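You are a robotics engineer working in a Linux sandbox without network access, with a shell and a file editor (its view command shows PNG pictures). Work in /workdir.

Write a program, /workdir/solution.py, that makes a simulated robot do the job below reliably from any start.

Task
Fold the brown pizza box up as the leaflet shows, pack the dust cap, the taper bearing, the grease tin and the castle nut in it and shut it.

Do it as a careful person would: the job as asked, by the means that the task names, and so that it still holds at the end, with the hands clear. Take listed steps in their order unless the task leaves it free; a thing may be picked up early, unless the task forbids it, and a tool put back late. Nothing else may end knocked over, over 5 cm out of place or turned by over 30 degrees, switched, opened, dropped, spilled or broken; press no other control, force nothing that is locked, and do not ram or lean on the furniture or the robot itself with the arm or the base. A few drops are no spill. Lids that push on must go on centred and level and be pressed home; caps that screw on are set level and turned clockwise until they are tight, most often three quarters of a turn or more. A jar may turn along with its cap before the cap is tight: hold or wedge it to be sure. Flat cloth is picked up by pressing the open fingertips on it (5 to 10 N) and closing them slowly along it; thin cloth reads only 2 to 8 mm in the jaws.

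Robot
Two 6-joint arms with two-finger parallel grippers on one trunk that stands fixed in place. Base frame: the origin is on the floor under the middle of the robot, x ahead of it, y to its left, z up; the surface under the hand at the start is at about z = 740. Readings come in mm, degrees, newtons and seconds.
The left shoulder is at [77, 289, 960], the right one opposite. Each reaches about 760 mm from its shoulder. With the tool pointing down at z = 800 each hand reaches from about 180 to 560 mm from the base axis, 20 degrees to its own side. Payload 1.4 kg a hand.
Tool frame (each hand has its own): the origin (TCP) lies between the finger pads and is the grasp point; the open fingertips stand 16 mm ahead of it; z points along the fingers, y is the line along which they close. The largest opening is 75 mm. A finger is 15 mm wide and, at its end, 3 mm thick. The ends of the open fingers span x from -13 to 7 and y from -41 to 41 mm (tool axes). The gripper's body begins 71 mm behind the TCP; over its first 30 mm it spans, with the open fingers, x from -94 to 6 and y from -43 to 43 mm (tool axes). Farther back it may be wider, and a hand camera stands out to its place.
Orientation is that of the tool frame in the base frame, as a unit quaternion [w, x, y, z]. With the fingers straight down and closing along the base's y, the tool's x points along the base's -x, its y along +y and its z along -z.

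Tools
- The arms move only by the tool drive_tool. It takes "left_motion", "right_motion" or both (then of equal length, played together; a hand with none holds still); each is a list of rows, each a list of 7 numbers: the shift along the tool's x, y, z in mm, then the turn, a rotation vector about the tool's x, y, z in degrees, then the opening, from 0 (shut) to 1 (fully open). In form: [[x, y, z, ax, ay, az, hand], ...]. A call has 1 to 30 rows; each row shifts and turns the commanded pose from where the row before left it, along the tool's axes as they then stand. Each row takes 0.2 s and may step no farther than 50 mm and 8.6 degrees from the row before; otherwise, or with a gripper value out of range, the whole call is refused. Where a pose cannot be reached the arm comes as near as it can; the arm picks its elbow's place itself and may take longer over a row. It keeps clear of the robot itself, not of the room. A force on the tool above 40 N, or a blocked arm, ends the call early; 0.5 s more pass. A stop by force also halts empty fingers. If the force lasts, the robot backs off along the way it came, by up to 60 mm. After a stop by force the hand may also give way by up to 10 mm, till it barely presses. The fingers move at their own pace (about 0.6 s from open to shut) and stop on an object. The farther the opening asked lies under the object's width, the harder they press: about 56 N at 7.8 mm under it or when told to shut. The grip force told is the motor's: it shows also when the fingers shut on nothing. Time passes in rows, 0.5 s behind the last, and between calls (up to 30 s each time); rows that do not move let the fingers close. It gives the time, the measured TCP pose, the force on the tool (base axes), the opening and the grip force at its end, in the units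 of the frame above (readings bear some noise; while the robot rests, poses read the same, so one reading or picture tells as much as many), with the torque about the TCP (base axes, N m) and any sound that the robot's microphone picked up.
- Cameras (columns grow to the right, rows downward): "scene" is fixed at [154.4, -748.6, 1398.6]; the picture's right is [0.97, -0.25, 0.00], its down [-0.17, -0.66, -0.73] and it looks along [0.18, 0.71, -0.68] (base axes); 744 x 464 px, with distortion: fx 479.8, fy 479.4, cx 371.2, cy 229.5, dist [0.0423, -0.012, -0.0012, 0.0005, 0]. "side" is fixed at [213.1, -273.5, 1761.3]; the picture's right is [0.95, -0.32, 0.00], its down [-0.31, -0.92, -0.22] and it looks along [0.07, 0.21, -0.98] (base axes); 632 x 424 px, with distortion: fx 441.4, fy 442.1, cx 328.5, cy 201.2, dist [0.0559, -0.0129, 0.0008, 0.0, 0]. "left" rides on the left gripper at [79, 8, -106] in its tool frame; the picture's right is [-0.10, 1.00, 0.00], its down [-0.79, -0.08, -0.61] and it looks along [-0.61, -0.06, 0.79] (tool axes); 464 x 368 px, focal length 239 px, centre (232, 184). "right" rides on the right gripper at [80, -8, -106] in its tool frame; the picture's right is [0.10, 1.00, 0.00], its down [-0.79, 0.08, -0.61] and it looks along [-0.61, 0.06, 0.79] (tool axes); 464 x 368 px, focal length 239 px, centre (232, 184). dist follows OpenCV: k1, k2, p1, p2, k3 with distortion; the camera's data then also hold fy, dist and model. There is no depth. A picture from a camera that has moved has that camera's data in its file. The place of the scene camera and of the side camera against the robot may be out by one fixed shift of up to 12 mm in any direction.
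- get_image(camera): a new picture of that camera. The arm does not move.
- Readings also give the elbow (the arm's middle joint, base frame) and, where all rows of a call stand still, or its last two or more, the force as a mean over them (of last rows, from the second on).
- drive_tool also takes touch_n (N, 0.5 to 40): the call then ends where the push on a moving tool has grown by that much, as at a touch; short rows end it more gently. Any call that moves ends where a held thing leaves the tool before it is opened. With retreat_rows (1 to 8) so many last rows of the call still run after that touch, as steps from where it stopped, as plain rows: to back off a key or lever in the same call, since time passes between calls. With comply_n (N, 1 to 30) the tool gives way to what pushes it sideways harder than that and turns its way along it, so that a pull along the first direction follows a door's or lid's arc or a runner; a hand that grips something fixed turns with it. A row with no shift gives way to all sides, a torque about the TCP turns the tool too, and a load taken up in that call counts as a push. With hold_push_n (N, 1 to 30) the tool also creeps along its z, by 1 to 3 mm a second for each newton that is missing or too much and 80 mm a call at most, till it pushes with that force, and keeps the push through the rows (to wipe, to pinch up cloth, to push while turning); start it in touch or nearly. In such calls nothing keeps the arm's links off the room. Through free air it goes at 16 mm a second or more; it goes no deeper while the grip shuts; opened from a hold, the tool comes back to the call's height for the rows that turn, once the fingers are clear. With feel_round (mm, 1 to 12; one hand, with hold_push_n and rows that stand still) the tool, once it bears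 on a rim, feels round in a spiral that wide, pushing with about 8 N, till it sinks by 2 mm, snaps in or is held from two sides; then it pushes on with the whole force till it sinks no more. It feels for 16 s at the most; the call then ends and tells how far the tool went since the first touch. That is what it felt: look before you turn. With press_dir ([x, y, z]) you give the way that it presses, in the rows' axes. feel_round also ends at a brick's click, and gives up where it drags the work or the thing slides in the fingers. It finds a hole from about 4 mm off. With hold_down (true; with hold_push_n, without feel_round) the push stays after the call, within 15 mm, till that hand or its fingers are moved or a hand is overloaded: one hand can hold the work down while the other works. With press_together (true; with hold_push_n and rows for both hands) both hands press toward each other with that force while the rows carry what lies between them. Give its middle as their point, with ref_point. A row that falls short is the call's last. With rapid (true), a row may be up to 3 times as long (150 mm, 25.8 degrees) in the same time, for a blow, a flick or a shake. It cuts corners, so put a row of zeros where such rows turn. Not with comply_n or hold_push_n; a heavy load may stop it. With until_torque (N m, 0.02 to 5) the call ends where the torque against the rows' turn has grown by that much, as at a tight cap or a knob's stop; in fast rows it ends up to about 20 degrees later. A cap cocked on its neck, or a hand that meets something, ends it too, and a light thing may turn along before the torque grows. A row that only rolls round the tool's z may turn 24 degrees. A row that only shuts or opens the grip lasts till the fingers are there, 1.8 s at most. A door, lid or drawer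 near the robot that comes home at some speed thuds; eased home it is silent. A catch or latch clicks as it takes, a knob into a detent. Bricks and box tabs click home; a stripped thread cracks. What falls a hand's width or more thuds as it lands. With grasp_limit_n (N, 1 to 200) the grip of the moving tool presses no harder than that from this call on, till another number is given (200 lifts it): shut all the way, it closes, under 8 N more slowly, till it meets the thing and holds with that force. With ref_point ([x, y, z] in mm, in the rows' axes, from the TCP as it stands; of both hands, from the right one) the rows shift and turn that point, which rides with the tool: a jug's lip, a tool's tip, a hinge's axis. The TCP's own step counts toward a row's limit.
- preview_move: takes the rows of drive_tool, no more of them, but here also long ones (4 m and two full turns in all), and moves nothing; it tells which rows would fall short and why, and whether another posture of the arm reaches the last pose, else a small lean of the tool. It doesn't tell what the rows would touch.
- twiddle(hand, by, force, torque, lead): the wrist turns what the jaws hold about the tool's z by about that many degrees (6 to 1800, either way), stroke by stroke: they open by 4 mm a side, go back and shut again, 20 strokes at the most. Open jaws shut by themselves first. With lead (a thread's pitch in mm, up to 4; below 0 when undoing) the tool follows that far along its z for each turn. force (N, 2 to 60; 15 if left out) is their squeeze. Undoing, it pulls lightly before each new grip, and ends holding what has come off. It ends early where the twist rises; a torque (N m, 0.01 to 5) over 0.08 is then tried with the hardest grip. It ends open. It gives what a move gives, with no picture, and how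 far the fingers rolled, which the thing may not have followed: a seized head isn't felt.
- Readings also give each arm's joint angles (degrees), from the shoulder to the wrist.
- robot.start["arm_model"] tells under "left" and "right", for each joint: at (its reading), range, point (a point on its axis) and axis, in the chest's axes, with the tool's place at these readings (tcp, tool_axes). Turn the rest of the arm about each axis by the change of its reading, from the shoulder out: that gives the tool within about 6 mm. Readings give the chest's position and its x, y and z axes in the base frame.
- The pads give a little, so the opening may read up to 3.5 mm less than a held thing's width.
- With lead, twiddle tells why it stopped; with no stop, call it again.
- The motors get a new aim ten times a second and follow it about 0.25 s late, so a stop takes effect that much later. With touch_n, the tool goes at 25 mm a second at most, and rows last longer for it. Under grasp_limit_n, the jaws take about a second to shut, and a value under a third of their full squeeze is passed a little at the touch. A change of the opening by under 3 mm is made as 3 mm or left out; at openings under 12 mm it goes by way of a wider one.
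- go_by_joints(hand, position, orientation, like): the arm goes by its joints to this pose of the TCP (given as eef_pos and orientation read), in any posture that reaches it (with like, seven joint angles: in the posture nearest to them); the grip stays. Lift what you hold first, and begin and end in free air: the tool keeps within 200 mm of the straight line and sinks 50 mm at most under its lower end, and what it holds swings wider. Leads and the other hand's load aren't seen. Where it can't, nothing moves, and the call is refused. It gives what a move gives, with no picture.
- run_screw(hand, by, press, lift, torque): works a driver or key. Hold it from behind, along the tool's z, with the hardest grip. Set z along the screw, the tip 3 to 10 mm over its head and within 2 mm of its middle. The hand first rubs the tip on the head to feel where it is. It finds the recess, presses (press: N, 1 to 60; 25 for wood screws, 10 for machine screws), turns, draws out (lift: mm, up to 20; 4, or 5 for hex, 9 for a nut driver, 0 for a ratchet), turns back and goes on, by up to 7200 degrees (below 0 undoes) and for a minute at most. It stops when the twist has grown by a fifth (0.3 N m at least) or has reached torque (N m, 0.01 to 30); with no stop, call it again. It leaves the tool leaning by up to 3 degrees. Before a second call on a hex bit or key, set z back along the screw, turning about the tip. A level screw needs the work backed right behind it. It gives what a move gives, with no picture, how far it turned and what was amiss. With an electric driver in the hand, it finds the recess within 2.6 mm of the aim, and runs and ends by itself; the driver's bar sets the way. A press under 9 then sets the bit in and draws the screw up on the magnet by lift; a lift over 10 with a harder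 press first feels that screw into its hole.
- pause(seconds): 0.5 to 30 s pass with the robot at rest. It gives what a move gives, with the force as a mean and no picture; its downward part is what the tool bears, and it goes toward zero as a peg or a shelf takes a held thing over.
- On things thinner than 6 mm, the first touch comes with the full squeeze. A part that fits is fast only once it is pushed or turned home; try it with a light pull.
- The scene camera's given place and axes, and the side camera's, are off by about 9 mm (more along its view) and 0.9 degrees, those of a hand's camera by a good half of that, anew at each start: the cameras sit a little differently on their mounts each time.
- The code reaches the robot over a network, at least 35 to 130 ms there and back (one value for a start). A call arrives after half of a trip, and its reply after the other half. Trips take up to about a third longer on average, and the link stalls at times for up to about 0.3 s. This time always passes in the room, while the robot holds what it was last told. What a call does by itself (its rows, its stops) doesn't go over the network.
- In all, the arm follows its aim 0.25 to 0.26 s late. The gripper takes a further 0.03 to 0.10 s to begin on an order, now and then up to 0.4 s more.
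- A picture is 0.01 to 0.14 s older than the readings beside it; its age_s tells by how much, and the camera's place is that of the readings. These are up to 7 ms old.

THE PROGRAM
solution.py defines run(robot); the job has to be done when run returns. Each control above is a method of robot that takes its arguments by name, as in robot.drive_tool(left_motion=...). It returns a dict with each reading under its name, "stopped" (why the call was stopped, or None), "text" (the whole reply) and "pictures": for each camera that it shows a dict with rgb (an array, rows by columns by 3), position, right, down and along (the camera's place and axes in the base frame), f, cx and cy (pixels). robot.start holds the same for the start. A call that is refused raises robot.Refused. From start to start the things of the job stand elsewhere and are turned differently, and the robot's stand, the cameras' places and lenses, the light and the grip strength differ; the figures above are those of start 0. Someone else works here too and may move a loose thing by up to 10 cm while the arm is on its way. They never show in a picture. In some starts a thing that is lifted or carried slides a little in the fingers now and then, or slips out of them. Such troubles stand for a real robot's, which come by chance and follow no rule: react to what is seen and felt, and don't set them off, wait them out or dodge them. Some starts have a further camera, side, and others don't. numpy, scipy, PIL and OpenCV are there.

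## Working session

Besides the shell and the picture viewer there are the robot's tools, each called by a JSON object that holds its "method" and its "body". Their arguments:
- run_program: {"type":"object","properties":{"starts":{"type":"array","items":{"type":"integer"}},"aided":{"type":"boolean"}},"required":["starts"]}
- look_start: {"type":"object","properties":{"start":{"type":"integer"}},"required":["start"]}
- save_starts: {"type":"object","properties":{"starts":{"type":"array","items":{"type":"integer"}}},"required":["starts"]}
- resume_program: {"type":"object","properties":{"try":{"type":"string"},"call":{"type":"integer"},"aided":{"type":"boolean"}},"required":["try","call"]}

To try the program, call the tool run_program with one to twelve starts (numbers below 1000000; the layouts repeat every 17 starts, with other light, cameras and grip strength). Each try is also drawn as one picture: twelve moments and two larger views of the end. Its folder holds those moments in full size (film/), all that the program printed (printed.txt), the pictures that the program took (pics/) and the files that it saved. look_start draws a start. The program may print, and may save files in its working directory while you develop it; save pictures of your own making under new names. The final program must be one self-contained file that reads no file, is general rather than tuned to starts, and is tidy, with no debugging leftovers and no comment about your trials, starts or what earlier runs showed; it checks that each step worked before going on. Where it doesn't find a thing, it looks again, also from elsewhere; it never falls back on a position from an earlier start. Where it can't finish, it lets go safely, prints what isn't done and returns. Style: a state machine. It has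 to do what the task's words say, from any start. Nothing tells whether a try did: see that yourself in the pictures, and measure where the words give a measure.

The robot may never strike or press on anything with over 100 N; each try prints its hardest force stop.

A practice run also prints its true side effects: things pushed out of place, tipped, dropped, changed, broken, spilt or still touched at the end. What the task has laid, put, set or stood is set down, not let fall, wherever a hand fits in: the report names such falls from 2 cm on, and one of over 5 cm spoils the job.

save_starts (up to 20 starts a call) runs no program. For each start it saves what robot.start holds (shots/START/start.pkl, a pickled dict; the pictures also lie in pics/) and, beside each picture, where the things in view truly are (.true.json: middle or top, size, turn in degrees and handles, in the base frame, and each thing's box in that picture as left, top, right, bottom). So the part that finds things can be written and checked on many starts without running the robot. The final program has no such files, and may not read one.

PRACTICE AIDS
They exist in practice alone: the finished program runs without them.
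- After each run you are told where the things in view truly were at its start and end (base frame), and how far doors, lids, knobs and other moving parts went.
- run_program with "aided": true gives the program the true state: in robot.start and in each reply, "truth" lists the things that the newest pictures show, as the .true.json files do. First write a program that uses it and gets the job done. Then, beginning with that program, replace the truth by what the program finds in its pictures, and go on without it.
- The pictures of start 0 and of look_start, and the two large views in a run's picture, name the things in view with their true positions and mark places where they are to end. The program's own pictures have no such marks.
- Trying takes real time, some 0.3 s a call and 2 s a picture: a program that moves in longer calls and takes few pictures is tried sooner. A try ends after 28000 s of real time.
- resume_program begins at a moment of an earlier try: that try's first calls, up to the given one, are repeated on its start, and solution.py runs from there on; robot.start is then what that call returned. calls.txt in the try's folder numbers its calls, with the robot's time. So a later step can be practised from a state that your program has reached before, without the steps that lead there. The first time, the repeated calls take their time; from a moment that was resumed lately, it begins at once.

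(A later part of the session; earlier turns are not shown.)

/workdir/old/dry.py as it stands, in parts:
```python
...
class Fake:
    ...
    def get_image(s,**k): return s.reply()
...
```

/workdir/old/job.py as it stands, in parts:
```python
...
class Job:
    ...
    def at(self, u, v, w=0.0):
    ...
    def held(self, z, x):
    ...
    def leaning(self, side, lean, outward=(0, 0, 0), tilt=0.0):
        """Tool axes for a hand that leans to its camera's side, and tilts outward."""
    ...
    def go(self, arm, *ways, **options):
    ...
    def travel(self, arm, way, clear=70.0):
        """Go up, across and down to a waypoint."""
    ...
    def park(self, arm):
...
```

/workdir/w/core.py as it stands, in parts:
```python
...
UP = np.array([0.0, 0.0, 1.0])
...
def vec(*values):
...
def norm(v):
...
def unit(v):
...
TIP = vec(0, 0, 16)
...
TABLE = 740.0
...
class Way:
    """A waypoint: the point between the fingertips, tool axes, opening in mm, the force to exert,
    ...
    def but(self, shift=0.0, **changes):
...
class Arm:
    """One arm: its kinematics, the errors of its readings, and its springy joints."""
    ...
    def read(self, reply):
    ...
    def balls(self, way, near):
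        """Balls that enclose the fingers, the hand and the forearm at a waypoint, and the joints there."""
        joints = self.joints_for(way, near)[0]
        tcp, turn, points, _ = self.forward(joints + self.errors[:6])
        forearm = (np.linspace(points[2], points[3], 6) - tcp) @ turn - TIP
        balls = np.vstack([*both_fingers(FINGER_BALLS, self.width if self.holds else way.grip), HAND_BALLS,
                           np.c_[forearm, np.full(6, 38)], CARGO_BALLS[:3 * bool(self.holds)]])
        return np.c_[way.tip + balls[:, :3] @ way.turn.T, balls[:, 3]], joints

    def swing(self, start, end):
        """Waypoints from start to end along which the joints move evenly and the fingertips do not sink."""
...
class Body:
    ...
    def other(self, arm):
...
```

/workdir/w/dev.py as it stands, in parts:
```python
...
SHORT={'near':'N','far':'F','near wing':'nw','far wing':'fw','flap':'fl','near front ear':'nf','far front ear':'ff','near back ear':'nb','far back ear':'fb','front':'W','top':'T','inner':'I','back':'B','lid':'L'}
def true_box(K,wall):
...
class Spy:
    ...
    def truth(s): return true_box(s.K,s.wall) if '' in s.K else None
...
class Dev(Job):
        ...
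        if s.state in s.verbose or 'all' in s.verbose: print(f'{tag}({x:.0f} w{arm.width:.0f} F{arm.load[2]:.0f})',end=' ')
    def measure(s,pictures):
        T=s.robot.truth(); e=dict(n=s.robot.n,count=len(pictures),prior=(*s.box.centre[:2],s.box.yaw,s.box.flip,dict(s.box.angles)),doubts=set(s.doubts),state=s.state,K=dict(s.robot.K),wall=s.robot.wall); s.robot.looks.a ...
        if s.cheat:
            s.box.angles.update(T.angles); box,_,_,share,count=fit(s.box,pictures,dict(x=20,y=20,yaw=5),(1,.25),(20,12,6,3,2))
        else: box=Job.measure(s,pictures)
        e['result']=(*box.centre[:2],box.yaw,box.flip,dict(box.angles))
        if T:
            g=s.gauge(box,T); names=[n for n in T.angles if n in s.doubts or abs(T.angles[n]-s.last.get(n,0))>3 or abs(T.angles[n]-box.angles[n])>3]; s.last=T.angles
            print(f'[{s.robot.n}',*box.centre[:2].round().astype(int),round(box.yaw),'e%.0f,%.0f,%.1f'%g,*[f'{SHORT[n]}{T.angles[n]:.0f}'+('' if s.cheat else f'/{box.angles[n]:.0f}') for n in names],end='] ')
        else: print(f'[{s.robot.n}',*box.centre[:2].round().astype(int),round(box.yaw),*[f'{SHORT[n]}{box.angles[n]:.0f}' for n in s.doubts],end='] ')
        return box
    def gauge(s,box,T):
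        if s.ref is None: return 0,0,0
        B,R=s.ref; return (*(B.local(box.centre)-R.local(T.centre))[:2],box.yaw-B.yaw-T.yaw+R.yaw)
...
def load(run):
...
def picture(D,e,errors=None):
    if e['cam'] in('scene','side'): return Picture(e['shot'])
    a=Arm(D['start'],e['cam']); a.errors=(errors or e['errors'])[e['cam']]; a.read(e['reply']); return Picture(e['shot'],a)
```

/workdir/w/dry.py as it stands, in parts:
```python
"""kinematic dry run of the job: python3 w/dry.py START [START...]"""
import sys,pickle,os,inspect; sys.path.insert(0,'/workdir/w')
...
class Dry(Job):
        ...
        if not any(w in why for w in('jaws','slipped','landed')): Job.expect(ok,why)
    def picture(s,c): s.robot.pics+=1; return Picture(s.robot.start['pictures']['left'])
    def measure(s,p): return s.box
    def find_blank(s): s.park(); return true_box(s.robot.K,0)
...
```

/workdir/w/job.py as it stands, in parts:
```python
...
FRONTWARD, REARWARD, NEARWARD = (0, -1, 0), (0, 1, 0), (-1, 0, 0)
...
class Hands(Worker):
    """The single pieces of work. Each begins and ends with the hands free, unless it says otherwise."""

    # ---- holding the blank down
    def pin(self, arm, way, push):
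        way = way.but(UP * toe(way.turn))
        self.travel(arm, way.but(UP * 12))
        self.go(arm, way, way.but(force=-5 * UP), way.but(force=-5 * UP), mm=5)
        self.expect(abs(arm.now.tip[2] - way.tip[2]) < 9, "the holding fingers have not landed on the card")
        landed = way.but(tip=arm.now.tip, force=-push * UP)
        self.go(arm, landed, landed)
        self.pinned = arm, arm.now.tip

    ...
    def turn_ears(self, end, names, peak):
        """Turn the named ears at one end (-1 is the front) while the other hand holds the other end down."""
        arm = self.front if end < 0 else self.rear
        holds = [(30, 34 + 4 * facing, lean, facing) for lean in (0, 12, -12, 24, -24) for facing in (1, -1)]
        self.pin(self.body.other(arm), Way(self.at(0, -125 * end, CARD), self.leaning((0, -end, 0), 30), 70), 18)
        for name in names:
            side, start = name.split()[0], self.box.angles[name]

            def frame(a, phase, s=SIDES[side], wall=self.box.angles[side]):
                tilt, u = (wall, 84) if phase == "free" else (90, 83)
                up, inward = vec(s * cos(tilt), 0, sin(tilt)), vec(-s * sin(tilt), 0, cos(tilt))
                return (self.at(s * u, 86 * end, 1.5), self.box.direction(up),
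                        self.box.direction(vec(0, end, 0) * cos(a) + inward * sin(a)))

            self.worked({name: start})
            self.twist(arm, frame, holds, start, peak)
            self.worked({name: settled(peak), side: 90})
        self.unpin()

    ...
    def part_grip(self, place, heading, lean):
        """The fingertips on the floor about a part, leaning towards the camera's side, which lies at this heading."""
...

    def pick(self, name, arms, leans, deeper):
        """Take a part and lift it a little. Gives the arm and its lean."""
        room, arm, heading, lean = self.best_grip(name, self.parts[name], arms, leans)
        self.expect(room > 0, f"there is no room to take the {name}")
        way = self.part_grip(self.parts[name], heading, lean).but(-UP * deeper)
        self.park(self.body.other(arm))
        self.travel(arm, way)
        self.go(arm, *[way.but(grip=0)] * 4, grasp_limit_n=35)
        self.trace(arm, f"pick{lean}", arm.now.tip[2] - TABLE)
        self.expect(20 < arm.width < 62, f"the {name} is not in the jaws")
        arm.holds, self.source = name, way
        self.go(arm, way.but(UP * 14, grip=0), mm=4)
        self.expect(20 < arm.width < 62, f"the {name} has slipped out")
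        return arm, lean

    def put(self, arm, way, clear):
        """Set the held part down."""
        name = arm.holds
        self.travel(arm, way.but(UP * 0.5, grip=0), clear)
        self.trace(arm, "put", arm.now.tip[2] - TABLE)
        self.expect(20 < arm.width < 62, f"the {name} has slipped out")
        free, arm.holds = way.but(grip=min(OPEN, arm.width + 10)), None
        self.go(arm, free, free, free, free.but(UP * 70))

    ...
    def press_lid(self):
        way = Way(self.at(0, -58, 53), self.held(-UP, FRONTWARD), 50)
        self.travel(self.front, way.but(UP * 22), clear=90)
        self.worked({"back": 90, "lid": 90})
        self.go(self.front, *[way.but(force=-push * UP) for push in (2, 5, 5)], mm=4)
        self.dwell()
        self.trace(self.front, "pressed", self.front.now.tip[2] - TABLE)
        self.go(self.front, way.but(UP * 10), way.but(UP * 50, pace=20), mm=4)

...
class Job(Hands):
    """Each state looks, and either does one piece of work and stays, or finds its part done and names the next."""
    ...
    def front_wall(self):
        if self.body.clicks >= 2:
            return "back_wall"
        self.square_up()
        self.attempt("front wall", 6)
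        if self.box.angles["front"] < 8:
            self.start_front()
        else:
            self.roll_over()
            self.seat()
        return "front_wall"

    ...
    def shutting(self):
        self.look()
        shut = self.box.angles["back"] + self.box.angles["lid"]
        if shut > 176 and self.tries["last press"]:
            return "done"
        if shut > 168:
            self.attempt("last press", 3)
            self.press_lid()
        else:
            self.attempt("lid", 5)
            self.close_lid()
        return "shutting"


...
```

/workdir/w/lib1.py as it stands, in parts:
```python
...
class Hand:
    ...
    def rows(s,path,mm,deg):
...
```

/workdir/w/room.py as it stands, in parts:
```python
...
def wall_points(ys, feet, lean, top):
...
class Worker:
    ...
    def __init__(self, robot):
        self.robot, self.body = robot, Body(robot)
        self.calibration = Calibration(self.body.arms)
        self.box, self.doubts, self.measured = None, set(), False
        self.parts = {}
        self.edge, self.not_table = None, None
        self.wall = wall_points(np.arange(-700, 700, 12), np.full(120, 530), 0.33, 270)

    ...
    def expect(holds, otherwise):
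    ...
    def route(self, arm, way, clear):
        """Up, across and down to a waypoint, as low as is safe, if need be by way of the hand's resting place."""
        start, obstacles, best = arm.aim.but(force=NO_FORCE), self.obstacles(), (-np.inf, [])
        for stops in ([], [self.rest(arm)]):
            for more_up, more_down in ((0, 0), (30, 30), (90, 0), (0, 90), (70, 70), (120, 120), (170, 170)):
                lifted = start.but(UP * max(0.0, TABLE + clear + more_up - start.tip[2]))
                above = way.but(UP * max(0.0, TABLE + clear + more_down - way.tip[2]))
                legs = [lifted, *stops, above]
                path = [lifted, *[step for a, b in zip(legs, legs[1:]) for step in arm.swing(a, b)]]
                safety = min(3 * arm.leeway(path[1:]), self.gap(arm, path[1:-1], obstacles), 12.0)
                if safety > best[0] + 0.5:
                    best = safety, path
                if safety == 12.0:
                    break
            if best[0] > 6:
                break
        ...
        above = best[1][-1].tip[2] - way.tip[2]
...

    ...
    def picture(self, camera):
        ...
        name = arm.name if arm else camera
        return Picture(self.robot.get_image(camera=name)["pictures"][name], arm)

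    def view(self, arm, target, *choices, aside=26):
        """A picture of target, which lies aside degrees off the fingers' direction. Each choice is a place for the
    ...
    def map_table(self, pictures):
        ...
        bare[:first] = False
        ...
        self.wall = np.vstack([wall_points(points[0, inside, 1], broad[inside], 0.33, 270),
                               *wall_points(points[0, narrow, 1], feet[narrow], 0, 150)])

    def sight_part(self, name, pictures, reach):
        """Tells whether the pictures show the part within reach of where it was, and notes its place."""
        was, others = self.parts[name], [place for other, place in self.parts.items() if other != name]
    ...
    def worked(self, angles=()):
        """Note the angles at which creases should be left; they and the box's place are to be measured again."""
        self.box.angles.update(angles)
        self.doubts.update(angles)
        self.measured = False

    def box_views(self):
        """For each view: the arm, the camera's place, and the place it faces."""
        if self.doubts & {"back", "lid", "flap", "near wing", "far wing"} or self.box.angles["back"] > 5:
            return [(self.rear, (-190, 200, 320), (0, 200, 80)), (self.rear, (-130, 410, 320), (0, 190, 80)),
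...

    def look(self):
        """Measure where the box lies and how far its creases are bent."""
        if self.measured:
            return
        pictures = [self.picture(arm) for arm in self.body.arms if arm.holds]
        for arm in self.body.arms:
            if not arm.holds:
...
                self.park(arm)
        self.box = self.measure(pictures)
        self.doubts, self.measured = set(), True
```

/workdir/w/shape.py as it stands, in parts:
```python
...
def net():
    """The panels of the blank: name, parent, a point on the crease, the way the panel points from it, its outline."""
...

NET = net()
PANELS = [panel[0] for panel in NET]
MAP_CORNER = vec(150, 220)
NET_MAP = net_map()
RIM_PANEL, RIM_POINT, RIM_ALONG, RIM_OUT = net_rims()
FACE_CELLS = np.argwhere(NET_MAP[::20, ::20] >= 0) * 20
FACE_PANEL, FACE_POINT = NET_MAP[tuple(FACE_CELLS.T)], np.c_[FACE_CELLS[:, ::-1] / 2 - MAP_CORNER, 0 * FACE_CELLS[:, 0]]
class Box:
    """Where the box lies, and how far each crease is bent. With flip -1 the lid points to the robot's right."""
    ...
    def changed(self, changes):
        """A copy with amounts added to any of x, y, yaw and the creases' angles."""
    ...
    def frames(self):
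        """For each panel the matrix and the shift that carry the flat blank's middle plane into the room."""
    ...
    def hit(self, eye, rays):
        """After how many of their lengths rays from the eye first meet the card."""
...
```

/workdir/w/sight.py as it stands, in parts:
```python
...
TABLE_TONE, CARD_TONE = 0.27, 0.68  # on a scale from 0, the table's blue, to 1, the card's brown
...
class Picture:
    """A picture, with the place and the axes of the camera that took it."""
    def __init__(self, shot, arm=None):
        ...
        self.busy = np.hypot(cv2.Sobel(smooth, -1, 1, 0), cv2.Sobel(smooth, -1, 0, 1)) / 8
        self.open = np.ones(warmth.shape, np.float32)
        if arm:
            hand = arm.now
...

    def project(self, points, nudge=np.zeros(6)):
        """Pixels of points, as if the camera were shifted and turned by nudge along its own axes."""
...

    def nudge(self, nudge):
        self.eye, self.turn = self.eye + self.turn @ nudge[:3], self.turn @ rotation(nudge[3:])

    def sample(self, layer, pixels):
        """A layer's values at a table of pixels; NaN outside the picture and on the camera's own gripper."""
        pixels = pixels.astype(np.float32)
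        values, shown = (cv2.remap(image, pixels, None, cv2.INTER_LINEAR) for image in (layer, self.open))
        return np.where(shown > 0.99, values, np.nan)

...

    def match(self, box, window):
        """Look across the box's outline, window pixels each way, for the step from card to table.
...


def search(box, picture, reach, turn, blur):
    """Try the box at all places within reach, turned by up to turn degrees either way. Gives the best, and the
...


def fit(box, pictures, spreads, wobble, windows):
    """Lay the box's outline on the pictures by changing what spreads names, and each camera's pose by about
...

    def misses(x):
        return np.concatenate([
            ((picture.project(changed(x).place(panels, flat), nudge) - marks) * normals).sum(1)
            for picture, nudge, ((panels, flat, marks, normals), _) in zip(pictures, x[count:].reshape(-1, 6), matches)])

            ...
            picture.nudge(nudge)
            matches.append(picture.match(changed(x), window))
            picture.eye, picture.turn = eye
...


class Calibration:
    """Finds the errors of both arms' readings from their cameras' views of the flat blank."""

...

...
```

View /workdir/w/o.png

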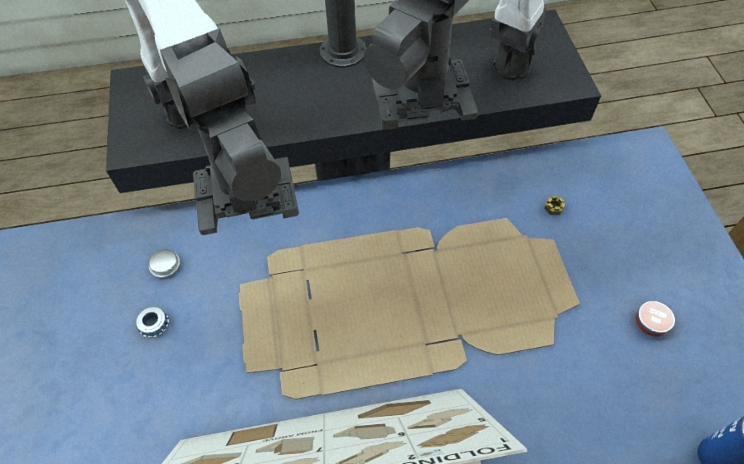

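```bash
cd /workdir; python3 - <<'E'
s=open('w/core.py').read()
s=s.replace('''        forearm = (np.linspace(points[2], points[3], 6) - tcp) @ turn - TIP
''','''        outward = unit(np.cross(turn[:, 2], np.cross(points[4] - points[5], turn[:, 2])))
        motor = points[4] + 28 * outward
        forearm = (np.vstack([np.linspace(points[2], points[3], 6), (points[3] + motor) / 2, motor]) - tcp) @ turn - TIP
''').replace("np.c_[forearm, np.full(6, 38)]","np.c_[forearm, np.full(8, 40)]").replace('"""Balls that enclose the fingers, the hand and the forearm','"""Balls that enclose the fingers, the hand, the wrist and the forearm')
open('w/core.py','w').write(s)
s=open('w/job.py').read()
s=s.replace("self.leaning((0, -end, 0), 30), 70), 18)","self.leaning((0, -end, 0), 39), 70), 18)")
s=s.replace('''        way = self.part_grip(self.parts[name], heading, lean).but(-UP * deeper)
        self.park(self.body.other(arm))
        self.travel(arm, way)
''','''        way = self.part_grip(self.parts[name], heading, lean)
        self.park(self.body.other(arm))
        self.travel(arm, way.but(UP * 22))
        self.spare_height = self.land(arm, way, (14, 6, 3, *np.arange(1, -deeper - 1.5, -2)))
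        self.expect(self.spare_height < 8, f"a finger has come down on the {name}")
        way = way.but(UP * self.spare_height)
''')
s=s.replace('''    def pick(self, name, arms''','''    def land(self, arm, way, heights):
        """Go down through these heights over a waypoint until the fingers bear; gives the height just before that."""
        for height in heights:
            self.go(arm, way.but(UP * height), mm=4)
            if arm.load[2] > self.BEARING:
                return height + 1.5
        return height

    def pick(self, name, arms''')
s=s.replace('''        self.travel(arm, way.but(UP * 0.5, grip=0), clear)
''','''        self.travel(arm, way.but(UP * 12, grip=0), clear)
        way = way.but(UP * self.land(arm, way.but(grip=0), self.spare_height + vec(5, 1.5)))
''').replace("arm.holds, self.source = name, way\n","arm.holds, self.source = name, way.but(-UP * self.spare_height)\n")
s=s.replace('''unless it says otherwise."""
''','''unless it says otherwise."""

    BEARING = 8.0  # N of upward load from which the fingers count as bearing on something
''')
s=s.replace('''        way = Way(self.at(0, -58, 53), self.held(-UP, FRONTWARD), 50)''','''        way = Way(self.at(0, -58, 52.5), self.held(-UP, FRONTWARD), 50)''').replace("for push in (2, 5, 5)], mm=4)","for push in (1, 1)], mm=4)")
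open('w/job.py','w').write(s)
E
cat > /tmp/m.py <<'E'
import sys; sys.path.insert(0,'/workdir/w')
from dev import *
D=load(sys.argv[1] if '_' in sys.argv[1] else int(sys.argv[1])); rows=[]
for L in D['looks']:
    if str(L['n']) not in sys.argv[2:]: continue
    S=[e for e in D['shots'] if e['n']<=L['n']][-L['count']:]; ims=[]
    for e in S: ims.append(e['shot']['rgb'][:250,40:424,::-1].copy())
    rows.append(np.hstack((ims+[ims[0]*0]*4)[:4]))
cv2.imwrite('/workdir/w/o.png',np.vstack(rows))
E
python3 /tmp/m.py 67 236 356 406 456
```

```text
(no output)
```

View /workdir/w/o.png

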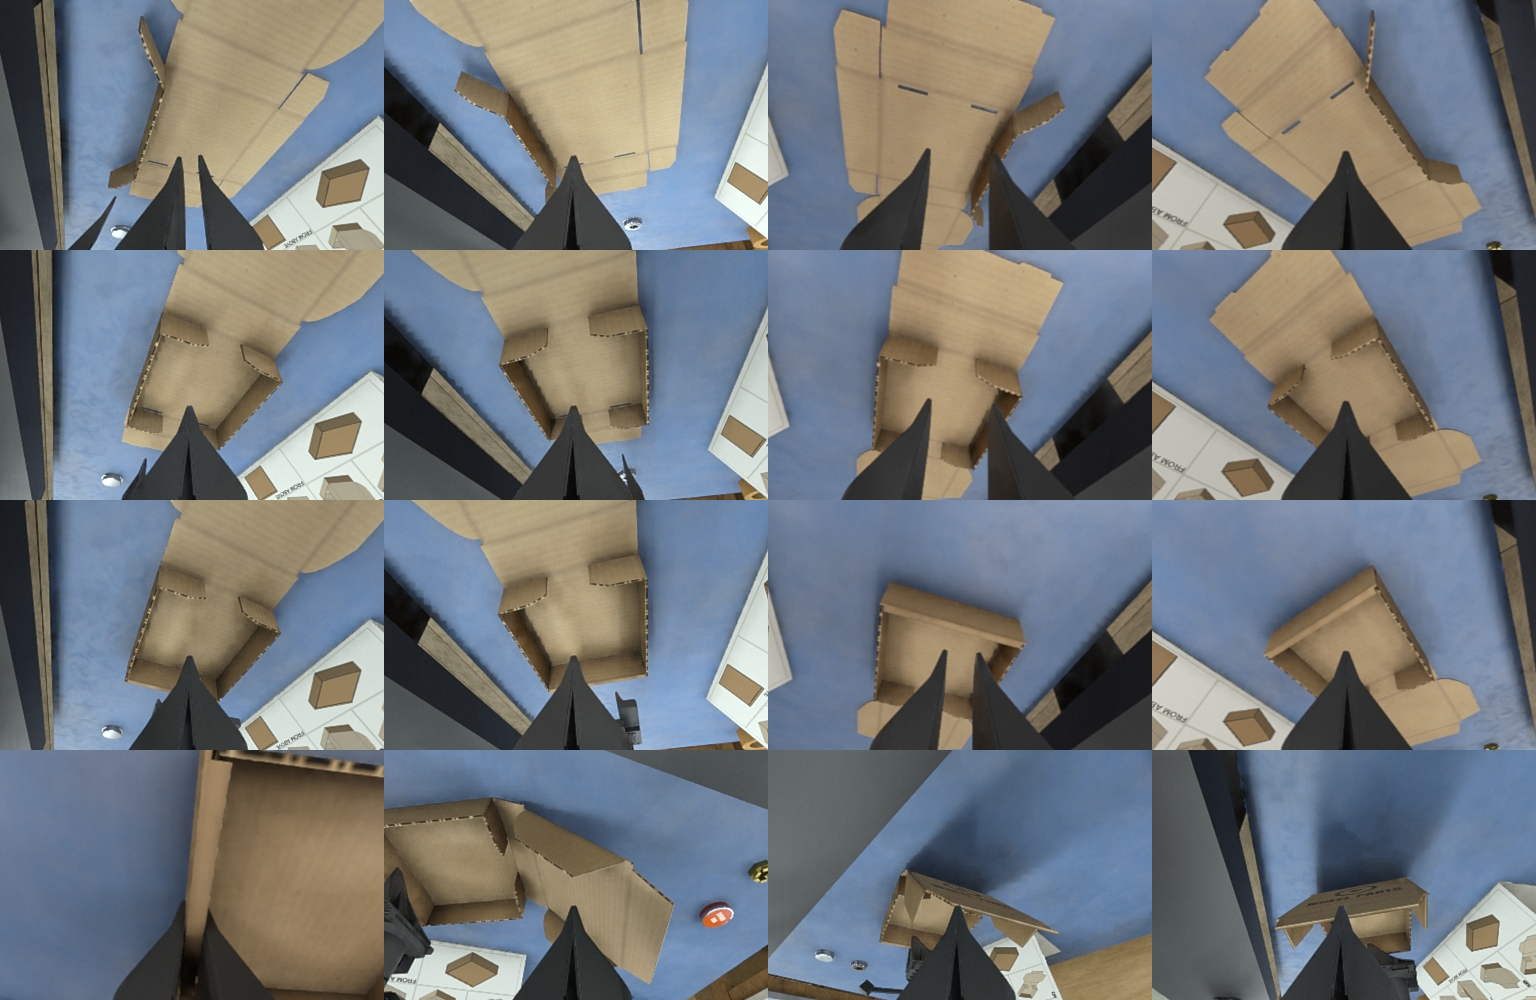

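```bash
cd /workdir; export OMP_NUM_THREADS=1 OPENBLAS_NUM_THREADS=1; python3 - <<'E'
s=open('w/shape.py').read()
s=s.replace('''FACE_CELLS =''','''RIM_CUT = NET_MAP[tuple(np.round(2 * ((RIM_POINT + RIM_OUT)[:, :2] + MAP_CORNER)).astype(int).T[::-1])] < 0
FACE_CELLS =''')
s=s.replace('''NET = net()
PANELS''','''def carried_by(name):
    """The numbers of a panel and of all that hang on it."""
    return [PANELS.index(name), *[number for panel in NET if panel[1] == name for number in carried_by(panel[0])]]


NET = net()
PANELS''')
s+='''
    def cut_edges(self, eye, panels):
        """The cut edges of these panels that stand free of the table and are not hidden from the eye."""
        keep = RIM_CUT & np.isin(RIM_PANEL, panels)
        points = self.place(RIM_PANEL[keep], RIM_POINT[keep])
        shown = (points[:, 2] > TABLE + 12) & (self.hit(eye, points - eye) > 0.98)
        keep[keep] = shown
        return RIM_PANEL[keep], RIM_POINT[keep], points[shown], self.rims(eye)[2][keep]
'''
open('w/shape.py','w').write(s)

s=open('w/sight.py').read()
s=s.replace('''        self.open = np.ones(warmth.shape, np.float32)
''','''        self.lines = cv2.GaussianBlur(np.minimum(self.busy, 0.12), (0, 0), 1.0) / 0.12
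        self.open = np.ones(warmth.shape, np.float32)
''')
s=s.replace('''    def nudge(self, nudge):''','''    def hide(self, balls):
        """Leave out what these balls cover."""
        depths = (balls[:, :3] - self.eye) @ self.turn[:, 2]
        for pixel, depth, radius in zip(self.project(balls[:, :3]), depths, balls[:, 3]):
            if depth > 60:
                cv2.circle(self.open, tuple(map(int, pixel)), int(self.focal[0] * (radius + 12) / depth), 0, -1)

    def cover(self, outlines):
        """The pixels that flat shapes cover."""
        mask = np.zeros(self.tone.shape, np.uint8)
        for outline in outlines:
            cv2.fillPoly(mask, [np.round(8 * self.project(outline)).astype(np.int32)], 1, shift=3)
        return mask

    def nudge(self, nudge):''')
a=s.index('    def match(self'); b=s.index('def search')
s=s[:a]+'''    def profiles(self, layer, points, across, offsets):
        """A layer's values across rims, with the rims' pixels and normals."""
        pixels = self.project(points)
        normals = self.project(points + across) - pixels
        along = self.project(points + np.cross(across, points - self.eye) / 200) - pixels
        along /= np.linalg.norm(along, axis=1, keepdims=True) + 1e-9
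        normals -= along * (normals * along).sum(1, keepdims=True)
        normals /= np.linalg.norm(normals, axis=1, keepdims=True) + 1e-9
        return self.sample(layer, pixels[:, None] + offsets[:, None] * normals[:, None]), pixels, normals

    def match(self, box, window, panels):
        """Look across the rims of these panels, window pixels each way: for the step from card to table along the
        outline, and for a line along cut edges. Gives the rims where one is found, its pixels and normals, and how
        many rims lie in the picture."""
        offsets, found, shown = np.arange(-window - 3, window + 3.1, 0.25), [], 0
        nearness = np.exp(-(offsets[12:-12] / window) ** 2 / 3)
        for against_table in (True, False) if window < 5 else (True,):
            rims = box.outline(self.eye, max(5.0, window / 2)) if against_table else box.cut_edges(self.eye, panels)
            numbers, flat, points, across = (column[np.isin(rims[0], panels)] for column in rims)
            values, pixels, normals = self.profiles(self.tone, points, across, offsets)
            if against_table:
                signs = np.where((values[:, :-24] > CARD_TONE) & (values[:, 24:] < TABLE_TONE), values[:, 8:-16] - values[:, 16:-8], 0)
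                shown = int(np.isfinite(values[:, len(offsets) // 2]).sum())
            else:
                lines = self.profiles(self.lines, points, across, offsets)[0]
                signs = (lines[:, 12:-12] - np.maximum(lines[:, :-24], lines[:, 24:])) * (values > CARD_TONE).all(1)[:, None]
            signs = np.nan_to_num(signs) * nearness
            marks = pixels + offsets[signs.argmax(1) + 12, None] * normals
            found.append([column[signs.max(1) > 0.12] for column in (numbers, flat, marks, normals)])
        return [np.concatenate(column) for column in zip(*found)], shown


'''+s[b:]
s=s.replace('''        pixels = pixels.astype(np.float32)
''','''        if not pixels.size:
            return np.zeros(pixels.shape[:2])
        pixels = pixels.astype(np.float32)
''')
s=s.replace("def fit(box, pictures, spreads, wobble, windows):","def fit(box, pictures, spreads, wobble, windows, panels=range(len(NET))):").replace("picture.match(changed(x), window)","picture.match(changed(x), window, panels)")
s=s.replace("changed(x).place(panels, flat), nudge)","changed(x).place(numbers, flat), nudge)").replace("((panels, flat, marks, normals), _) in zip","((numbers, flat, marks, normals), _) in zip")
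s=s.replace('''class Calibration:''','''def sweep(box, pictures, grounds, moves, steps):
    """Try the box with its creases turned by each of the steps times moves, and give the one that agrees best with
    the pictures: in the card and table that it covers, and in the lines along its cut edges."""
    panels, best = sorted({number for name in moves for number in carried_by(name)}), (-np.inf, box)
    for step in steps:
        trial, score = box.changed({name: step * share for name, share in moves.items()}), -(step / 40) ** 2
        if not all(SWING[name][0] <= trial.angles[name] <= SWING[name][1] for name in moves) and step:
            continue
        outlines = [np.c_[panel[4], np.zeros(len(panel[4]))] @ turn.T + shift for panel, turn, shift in zip(NET, *trial.frames())]
        for picture, ground in zip(pictures, grounds):
            lines = picture.sample(picture.lines, picture.project(trial.cut_edges(picture.eye, panels)[2])[None])
            score += np.nansum(lines - 0.3) + (ground * picture.cover(outlines)).sum() / 12
        best = max(best, (score, trial), key=lambda found: found[0])
    return best[1]


def measure(box, doubts, pictures, table):
    """The box as the pictures show it; the creases named in doubts may be anywhere. table is the outline of what is
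    sure to be bare table. Also gives the share of the outline that fits."""
    loose = {number for name in doubts for number in carried_by(name)}
    firm, place = [number for number in range(len(NET)) if number not in loose], {"x": 15, "y": 15, "yaw": 4}
    grounds = [((picture.tone > CARD_TONE) * picture.cover([table]) - 1.0 * (picture.tone < TABLE_TONE)) * picture.open
               for picture in pictures]
    box = fit(box, pictures, place, (1, 0.25), (14, 8, 4), firm)[0]
    for steps in (np.arange(-132, 133, 4.0), np.arange(-6, 6.1, 1.5)):
        for name in (name for name in PANELS if name in doubts):
            box = sweep(box, pictures, grounds, {name: 1}, steps)
            parent = NET[PANELS.index(name)][1]
            if parent in doubts and name in ("lid", "flap", "top", "inner"):
                box = sweep(box, pictures, grounds, {parent: 1, name: -1.25 if name == "lid" else -1}, steps)
    spreads = {name: 4.0 if name in doubts else 1.5 for name in PANELS[1:]}
    box, _, _, share, _ = fit(box, pictures, {**place, **spreads}, (1, 0.25), (8, 4, 2.5))
    return box, share


class Calibration:''')
open('w/sight.py','w').write(s)
s=open('w/shape.py').read()
s=s.replace("MAP_CORNER = vec(150, 220)","SWING = {name: (-80 if \"ear\" in name else -10, 115) for name in PANELS}  # the angles at which a crease may rest\nMAP_CORNER = vec(150, 220)")
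open('w/shape.py','w').write(s)
s=open('w/dev.py').read()
s=s.replace("a.read(e['reply']); return Picture(e['shot'],a)","""a.read(e['reply']); P=Picture(e['shot'],a)
    b=Arm(D['start'],'left' if e['cam']=='right' else 'right'); b.errors=(errors or e['errors'])[b.name]; b.read(e['reply']); P.hide(b.balls(b.now,b.joints)[0]); return P""")
open('w/dev.py','w').write(s)
E
cat > w/test_look.py <<'E'
"""offline test of measure on recorded looks: test_look.py RUN [mode] [n...]"""
import sys; sys.path.insert(0,'/workdir/w')
from dev import *
D=load(sys.argv[1] if '_' in sys.argv[1] else int(sys.argv[1])); mode=sys.argv[2] if len(sys.argv)>2 else ''; keep=pickle.loads(list(D['points'].values())[-1])[0]
foot=keep['wall'][:,0].min(); table=np.array([(keep['edge'],-620,TABLE),(foot,-620,TABLE),(foot,620,TABLE),(keep['edge'],620,TABLE)]); table=np.vstack([np.linspace(a,b,20) for a,b in zip(table,np.roll(table,-1,0))])
prev=None; rows=[]
for L in D['looks']:
    T=true_box(L['K'],L['wall']); before=prev; prev=T
    if sys.argv[3:] and str(L['n']) not in sys.argv[3:]: continue
    S=[e for e in D['shots'] if e['n']<=L['n']][-L['count']:]
    if 'v' in mode: S=[S[int(c)] for c in mode if c.isdigit() and int(c)<len(S)]
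    P=[picture(D,e) for e in S]; box=Box(*L['prior'])
    if 'p' in mode and before: box.angles.update({n:before.angles[n] for n in L['doubts']})
    t=time.time(); B,share=measure(box,L['doubts'],P,table); R=Box(*L['result'])
    print(L['n'],f'{share:.2f} {time.time()-t:.0f}s',(B.centre-R.centre)[:2].round(),round(B.yaw-R.yaw,1),*[f'{SHORT[n]}{T.angles[n]:.0f}{B.angles[n]-T.angles[n]:+.0f}' for n in T.angles if n in L['doubts'] or abs(B.angles[n]-T.angles[n])>2.5])
    ims=[]
    for e,p in zip(S,P):
        im=cv2.resize(e['shot']['rgb'][...,::-1],None,fx=2,fy=2)
        for pts,c in((B.outline(p.eye)[2],(0,255,0)),(B.cut_edges(p.eye,range(15))[2],(0,0,255))):
            for q in p.project(pts): cv2.circle(im,tuple((q*2+.5).round().astype(int)),1,c,-1)
        im[cv2.resize(p.open,None,fx=2,fy=2)<.5]//=2; ims.append(im[:520,80:848])
    rows.append(cv2.resize(np.hstack((ims+[ims[0]*0]*4)[:4]),None,fx=.6,fy=.6,interpolation=cv2.INTER_AREA))
cv2.imwrite('/workdir/w/o.png',np.vstack(rows[-4:]))
E
python3 w/test_look.py 67 > /tmp/a.txt & python3 w/test_look.py 67 p > /tmp/b.txt; wait; paste -d'|' /tmp/a.txt <(cut -d']' -f2 /tmp/b.txt)
```

```text
109 0.98 0s [ 0. -0.] -0.0| -0.0
125 0.98 0s [0. 1.] -0.0| -0.0
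142 0.98 0s [-0. -1.] -0.0| -0.0
200 0.99 1s [0. 1.] -0.0 N6+0| -0.0 N6+1
236 1.06 2s [-1. -0.] 0.1 N93-0 nf-39-1 nb-39+1| 0.1 N93-0 nf-39-1 nb-39+1
257 1.05 1s [-1. -1.] 0.1 F15+0| 0.1 F15+0
293 1.07 2s [-0. -0.] 0.1 F94+1 ff-40-0 fb-40+1| 0.1 F94+1 ff-40-0 fb-40+1
321 1.14 3s [-0.  2.] -0.0 N92+1 nf86+4 F91+1 ff88+3| -0.0 N92+1 nf86+4 F91+1 ff88+3
356 1.20 3s [-0.  2.] -0.1 N91+1 nb88-1 F90+1 fb87-0| -0.1 N91+1 nb88-1 F90+1 fb87-0
377 1.21 2s [0. 2.] 0.0 W14+1 T1+2 I-0-5| 0.0 W14+1 T1-1 I-0-2
406 1.17 3s [0. 1.] 0.1 W89+2 T90-49 I90+14 nf90-4 ff90-3| 0.2 W89+24 T90-44 I90-78 nf90-4 ff90-3
426 1.01 3s [2. 0.] 0.3 B38-2 L14+2 fl1+0 fw1+3| 0.3 B38-2 L14+2 fl1+0 fw1+3
441 1.02 2s [ 0. -0.] 0.1 B37-1 L14+1 fw91-2| 0.1 B37-1 L14+1 fw91-2
456 1.10 2s [0. 0.] 0.2 B38-2 L12+3 fl-1-4 nw92+0| 0.2 B38-2 L12+3 fl-1-4 nw92+0
465 1.04 1s [-1. -0.] 0.2 F90+3| 0.2 F90+3
479 1.17 3s [ 0. -1.] 0.1 B9-2 L13+2 fl63-0 F90+3| 0.1 B9-8 L13+10 fl63-29 F90+3
495 1.19 1s [-0. -3.] -0.0| -0.0
539 1.15 0s [-1. -2.] -0.0 F90+3| -0.0 F90+3
563 1.07 2s [-1.  0.] -0.0 B88+2 L90-0 fl89+25| -0.0 B88+1 L90+11 fl89+3 fb89-3
577 1.02 2s [-1. -0.] 0.1 B88+2 L95-5 fl85+4 F90+3| 0.1 B88+2 L95-6 fl85+4 F90+3
```

```bash
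cd /workdir; export OMP_NUM_THREADS=1 OPENBLAS_NUM_THREADS=1; python3 - <<'E'
s=open('w/sight.py').read()
a=s.index('def sweep'); b=s.index('class Calibration')
s=s[:a]+'''class Sighting:
    """Pictures of the half-folded box. table is the outline of what is sure to be bare table."""

    def __init__(self, pictures, table):
        self.pictures = pictures
        self.grounds = [picture.open * ((picture.tone > CARD_TONE) * picture.cover([table]).astype(np.float32)
                                        - (picture.tone < TABLE_TONE)) for picture in pictures]

    def score(self, box, panels):
        """How well the box agrees with the pictures: in the card and table that it covers, and in the lines along
        the cut edges of these panels."""
        outlines = [np.c_[panel[4], np.zeros(len(panel[4]))] @ turn.T + shift for panel, turn, shift in zip(NET, *box.frames())]
        score = 0.0
        for picture, ground in zip(self.pictures, self.grounds):
            lines = picture.sample(picture.lines, picture.project(box.cut_edges(picture.eye, panels)[2])[None])
            score += np.nansum(lines - 0.3) + (ground * picture.cover(outlines)).sum() / 12
        return score

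    def sweep(self, box, moves, steps):
        """The best of the boxes whose creases are turned by one of the steps times moves."""
        panels = [number for name in moves for number in carried_by(name)]
        trials = [(box.changed({name: step * share for name, share in moves.items()}), step) for step in steps]
        trials = [(trial, step) for trial, step in trials
                  if not step or all(RESTS[name][0] <= trial.angles[name] <= RESTS[name][1] for name in moves)]
        return max(trials, key=lambda trial: self.score(trial[0], panels) - (trial[1] / 40) ** 2)[0]

    def settle(self, box, doubts):
        for steps in (np.arange(-132, 133, 4.0), np.arange(-6, 6.1, 1.5)):
            for name, parent, *_ in (panel for panel in NET if panel[0] in doubts):
                box = self.sweep(box, {name: 1}, steps)
                if parent in doubts and " " not in name:
                    box = self.sweep(box, {parent: 1, name: -1.25 if name == "lid" else -1}, steps)
        return box

    def measure(self, box, doubts, locked):
        """The box as the pictures show it. The creases in doubts may be anywhere, most likely as in box or as doubts
        has them from before; those in locked are as in box."""
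        loose = [number for name in doubts for number in carried_by(name)]
        place = {"x": 15, "y": 15, "yaw": 4}
        box = fit(box, self.pictures, place, (1, 0.25), (18, 10, 5), np.setdiff1d(range(len(NET)), loose))[0]
        starts = [box.changed({name: share * (before - box.angles[name]) for name, before in doubts.items()})
                  for share in ((0, 0.5, 1) if len(doubts) > 1 else (0,))]
        box = max(enumerate(self.settle(start, doubts) for start in starts),
                  key=lambda found: self.score(found[1], loose) - 3 * found[0])[1]
        spreads = {name: 4.0 if name in doubts else 1.5 for name in PANELS[1:] if name not in locked}
        return fit(box, self.pictures, {**place, **spreads}, (1, 0.25), (8, 4, 2.5))[0]

    def share(self, box):
        """How much of the box's outline the pictures bear out."""
        right = wrong = 0
        for picture, ground in zip(self.pictures, self.grounds):
            inside, outside = picture.profiles(ground, *box.outline(picture.eye, 8)[2:], vec(-3, 3))[0].T
            right += ((inside > -0.5) & (outside < -0.5)).sum()
            wrong += ((inside < -0.5) | (outside > 0.5)).sum()
        return right / (right + wrong + 10)


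'''+s[b:]
s=s.replace("if not pixels.size:\n            return np.zeros(pixels.shape[:2])","if not pixels.size:\n            return np.zeros(pixels.shape[:2])")
open('w/sight.py','w').write(s)
s=open('w/shape.py').read()
s=s.replace("SWING = {name: (-80 if \"ear\" in name else -10, 115) for name in PANELS}  # the angles at which a crease may rest","RESTS = {name: (-80 if \"ear\" in name else -10, 96 if name in (\"back\", \"lid\") else 115) for name in PANELS}")
open('w/shape.py','w').write(s)
s=open('w/room.py').read()
s=s.replace("self.box, self.doubts, self.measured = None, set(), False","self.box, self.doubts, self.locked, self.measured = None, {}, (), False")
s=s.replace('''        self.box.angles.update(angles)
        self.doubts.update(angles)
''','''        self.doubts = {**{name: self.box.angles[name] for name in angles}, **self.doubts}
        self.box.angles.update(angles)
''')
s=s.replace('if self.doubts & {"back", "lid", "flap", "near wing", "far wing"} or self.box.angles["back"] > 5:','if 3 < self.box.angles["back"] + self.box.angles["lid"] < 160:')
s=s.replace("self.edge, self.not_table = None, None","self.edge = self.table = self.not_table = None")
s=s.replace('''                               *wall_points(points[0, narrow, 1], feet[narrow], 0, 150)])
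''','''                               *wall_points(points[0, narrow, 1], feet[narrow], 0, 150)])
        rim = np.c_[np.minimum(feet[inside] - 15, 700), points[0, inside, 1:]]
        self.table = np.vstack([rim, rim[::-1] * vec(0, 1, 1) + vec(self.edge + 10, 0, 0)])
''')
a=s.index('    def look(self')
s=s[:a]+'''    def look(self):
        """Measure where the box lies and how far its creases are bent."""
        for _ in range(3):
            if self.measured:
                return
            pictures = [self.picture(arm) for arm in self.body.arms if arm.holds]
            for arm in self.body.arms:
                if not arm.holds:
                    pictures += [self.view(arm, self.at(*target), (self.at(*eye), self.at(*eye[:2]) - self.at(*target[:2])))
                                 for hand, eye, target in self.box_views() if hand is arm]
                    self.park(arm)
            self.measure(pictures)
        self.expect(self.measured, "the box is not as expected")

    def measure(self, pictures):
        sighting = Sighting(pictures, self.table)
        box = sighting.measure(self.box, self.doubts, self.locked)
        if sighting.share(box) < 0.85:
            found = max((search(self.box, picture, 130, 40, 10) for picture in pictures), key=lambda found: found[1])[0]
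            box = max(box, sighting.measure(found, self.doubts, self.locked), key=sighting.share)
        self.measured = sighting.share(box) > 0.8 and norm(box.centre - self.box.centre) < 45
        self.box = box
        if self.measured:
            self.doubts = {}
        else:
            self.worked({name: angle for name, angle in box.angles.items() if name not in self.locked})
'''
s=s.replace('''        return Picture(self.robot.get_image(camera=name)["pictures"][name], arm)
''','''        picture = Picture(self.robot.get_image(camera=name)["pictures"][name], arm)
        if arm:
            other = self.body.other(arm)
            picture.hide(other.balls(other.now, other.joints)[0])
        return picture
''')
s=s.replace("path = [lifted, *[step for a, b in zip(legs, legs[1:]) for step in arm.swing(a, b)]]","path = [lifted, *[step.but(grip=way.grip) for a, b in zip(legs, legs[1:]) for step in arm.swing(a, b)]]")
open('w/room.py','w').write(s)
s=open('w/job.py').read()
s=s.replace('''        if self.body.clicks >= 2:
            return "back_wall"
''','''        if self.body.clicks >= 2:
            self.locked = ("near", "far", "near front ear", "far front ear", "front", "top", "inner")
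            self.box.angles.update(dict.fromkeys(self.locked, 90.0))
            self.doubts = {}
            return "back_wall"
''')
s=s.replace('''        if shut > 176 and self.tries["last press"]:
            return "done"
        if shut > 168:''','''        if shut > 173 and self.tries["last press"]:
            return "done"
        if shut > 168:''')
open('w/job.py','w').write(s)
s=open('w/dev.py').read()
a=s.index('    def measure'); b=s.index('    def gauge')
s=s[:a]+'''    def measure(s,pictures):
        T=s.robot.truth(); doubts=dict(s.doubts); e=dict(n=s.robot.n,count=len(pictures),prior=(*s.box.centre[:2],s.box.yaw,s.box.flip,dict(s.box.angles)),doubts=doubts,locked=s.locked,table=s.table,state=s.state,K=dict(s.robot.K),wall=s.robot.wall); s.robot.looks.append(e)
        Job.measure(s,pictures); box=s.box; e['result']=(*box.centre[:2],box.yaw,box.flip,dict(box.angles)); out=[f'[{s.robot.n}'+'?'*(not s.measured)]
        if not doubts or 'pose' in s.verbose: out+=[*box.centre[:2].round().astype(int),round(box.yaw)]
        if T:
            g=s.gauge(box,T); names=[n for n in T.angles if (n in doubts and (abs(T.angles[n])>3 or abs(box.angles[n])>3)) or abs(T.angles[n]-box.angles[n])>4]
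            if max(abs(g[0]),abs(g[1]),2*abs(g[2]))>2.9: out.append('e%.0f,%.0f,%.1f'%g)
            out+=[f'{SHORT[n]}{T.angles[n]:.0f}'+(f'{box.angles[n]-T.angles[n]:+.0f}' if abs(box.angles[n]-T.angles[n])>1.9 else '') for n in names]
        else: out+=[f'{SHORT[n]}{box.angles[n]:.0f}' for n in doubts]
        print(*out,end='] ')
'''+s[b:]
open('w/dev.py','w').write(s)
s=open('w/dry.py').read()
s=s.replace("def measure(s,p): return s.box","def measure(s,p): s.measured=True; s.doubts={}").replace("    def picture(s,c)","    def land(s,a,w,h): Job.land(s,a,w,h); return 0\n    def picture(s,c)")
open('w/dry.py','w').write(s)
s=open('w/test_look.py').read()
s=s.replace("    if 'p' in mode and before: box.angles.update({n:before.angles[n] for n in L['doubts']})","    d=L['doubts']; d=d if isinstance(d,dict) else {n:before.angles[n] for n in d}; table=L.get('table',table)\n    if 'p' in mode and before: d,_={n:box.angles[n] for n in d},box.angles.update(d)")
s=s.replace("B,share=measure(box,L['doubts'],P,table);","G=Sighting(P,table); B=G.measure(box,d,L.get('locked',())); share=G.share(B);")
open('w/test_look.py','w').write(s)
E
python3 w/test_look.py 67 > /tmp/a.txt & python3 w/test_look.py 67 p > /tmp/b.txt; wait; paste -d'|' /tmp/a.txt <(cut -d']' -f2 /tmp/b.txt); python3 w/dry.py 3 & python3 w/dry.py 9; wait
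```

```text
109 0.99 1s [ 0. -0.] -0.0| -0.0
125 0.99 1s [0. 1.] -0.0| -0.0
142 0.99 1s [-0. -1.] -0.0| -0.0
200 0.99 1s [0. 1.] -0.0 N6+1| -0.0 N6+1
236 0.99 6s [-1. -0.] 0.1 N93-0 nf-39-1 nb-39+1| 0.1 N93-0 nf-39-1 nb-39+1
257 0.98 1s [-1. -1.] 0.1 F15+0| 0.1 F15+0
293 0.99 6s [-0. -0.] 0.1 F94+1 ff-40-0 fb-40+1| 0.1 F94+1 ff-40-0 fb-40+1
321 0.99 8s [-0.  2.] 0.0 N92+1 nf86+4 F91+1 ff88+2| -0.0 N92+1 nf86+4 F91+1 ff88+3
356 0.99 8s [-0.  2.] -0.1 N91+1 nb88-1 F90+1 fb87-0| -0.1 N91+1 nb88-1 F90+1 fb87-0
377 0.99 6s [0. 2.] 0.0 W14+0 T1+2 I-0-4| 0.0 W14+1 T1+0 I-0-3
406 0.99 7s [0. 1.] 0.1 W89+2 T90-50 I90+15 nf90-4 ff90-3| 0.2 W89+24 T90-43 I90-79 nf90-4 ff90-3
426 0.95 6s [ 1. -1.] 0.2 B38-1 L14+1 fl1+0| 0.2 B38-1 L14+1 fl1-0
441 0.97 6s [ 0. -0.] 0.1 B37-1 L14+2 fw91-2| 0.1 B37-1 L14+1 fw91-2
456 0.96 6s [0. 0.] 0.2 B38-2 L12+3 fl-1-4 nw92+0| 0.2 B38-2 L12+3 fl-1-4 nw92+0
465 0.96 1s [-1. -0.] 0.2 F90+3| 0.2 F90+3
479 0.97 7s [-1. -1.] -0.0 B9-3 L13+3 fl63-1 F90+3| 0.0 B9-3 L13+3 fl63-1 F90+3
495 0.99 1s [-0. -2.] 0.0| 0.0
539 0.99 1s [-1. -2.] -0.0 F90+3| -0.0 F90+3
563 0.98 6s [-1.  0.] -0.0 B88+2 L90-0 fl89+25 fb89-3| -0.0 B88+2 L90+1 fl89-16 fb89-3
577 0.98 4s [-1. -0.] 0.1 B88+2 L95-5 fl85+4 F90+3| 0.1 B88+2 L95-5 fl85+4 F90+3
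9 t 1131 calls 439 pics 89 cpu 30 {'heave gap': -2, 'rock gap': -2} ['dust cap', 'taper bearing', 'castle nut']
3 t 1151 calls 452 pics 90 cpu 35 {'rock gap': 0} ['dust cap', 'taper bearing', 'grease tin', 'castle nut']
```

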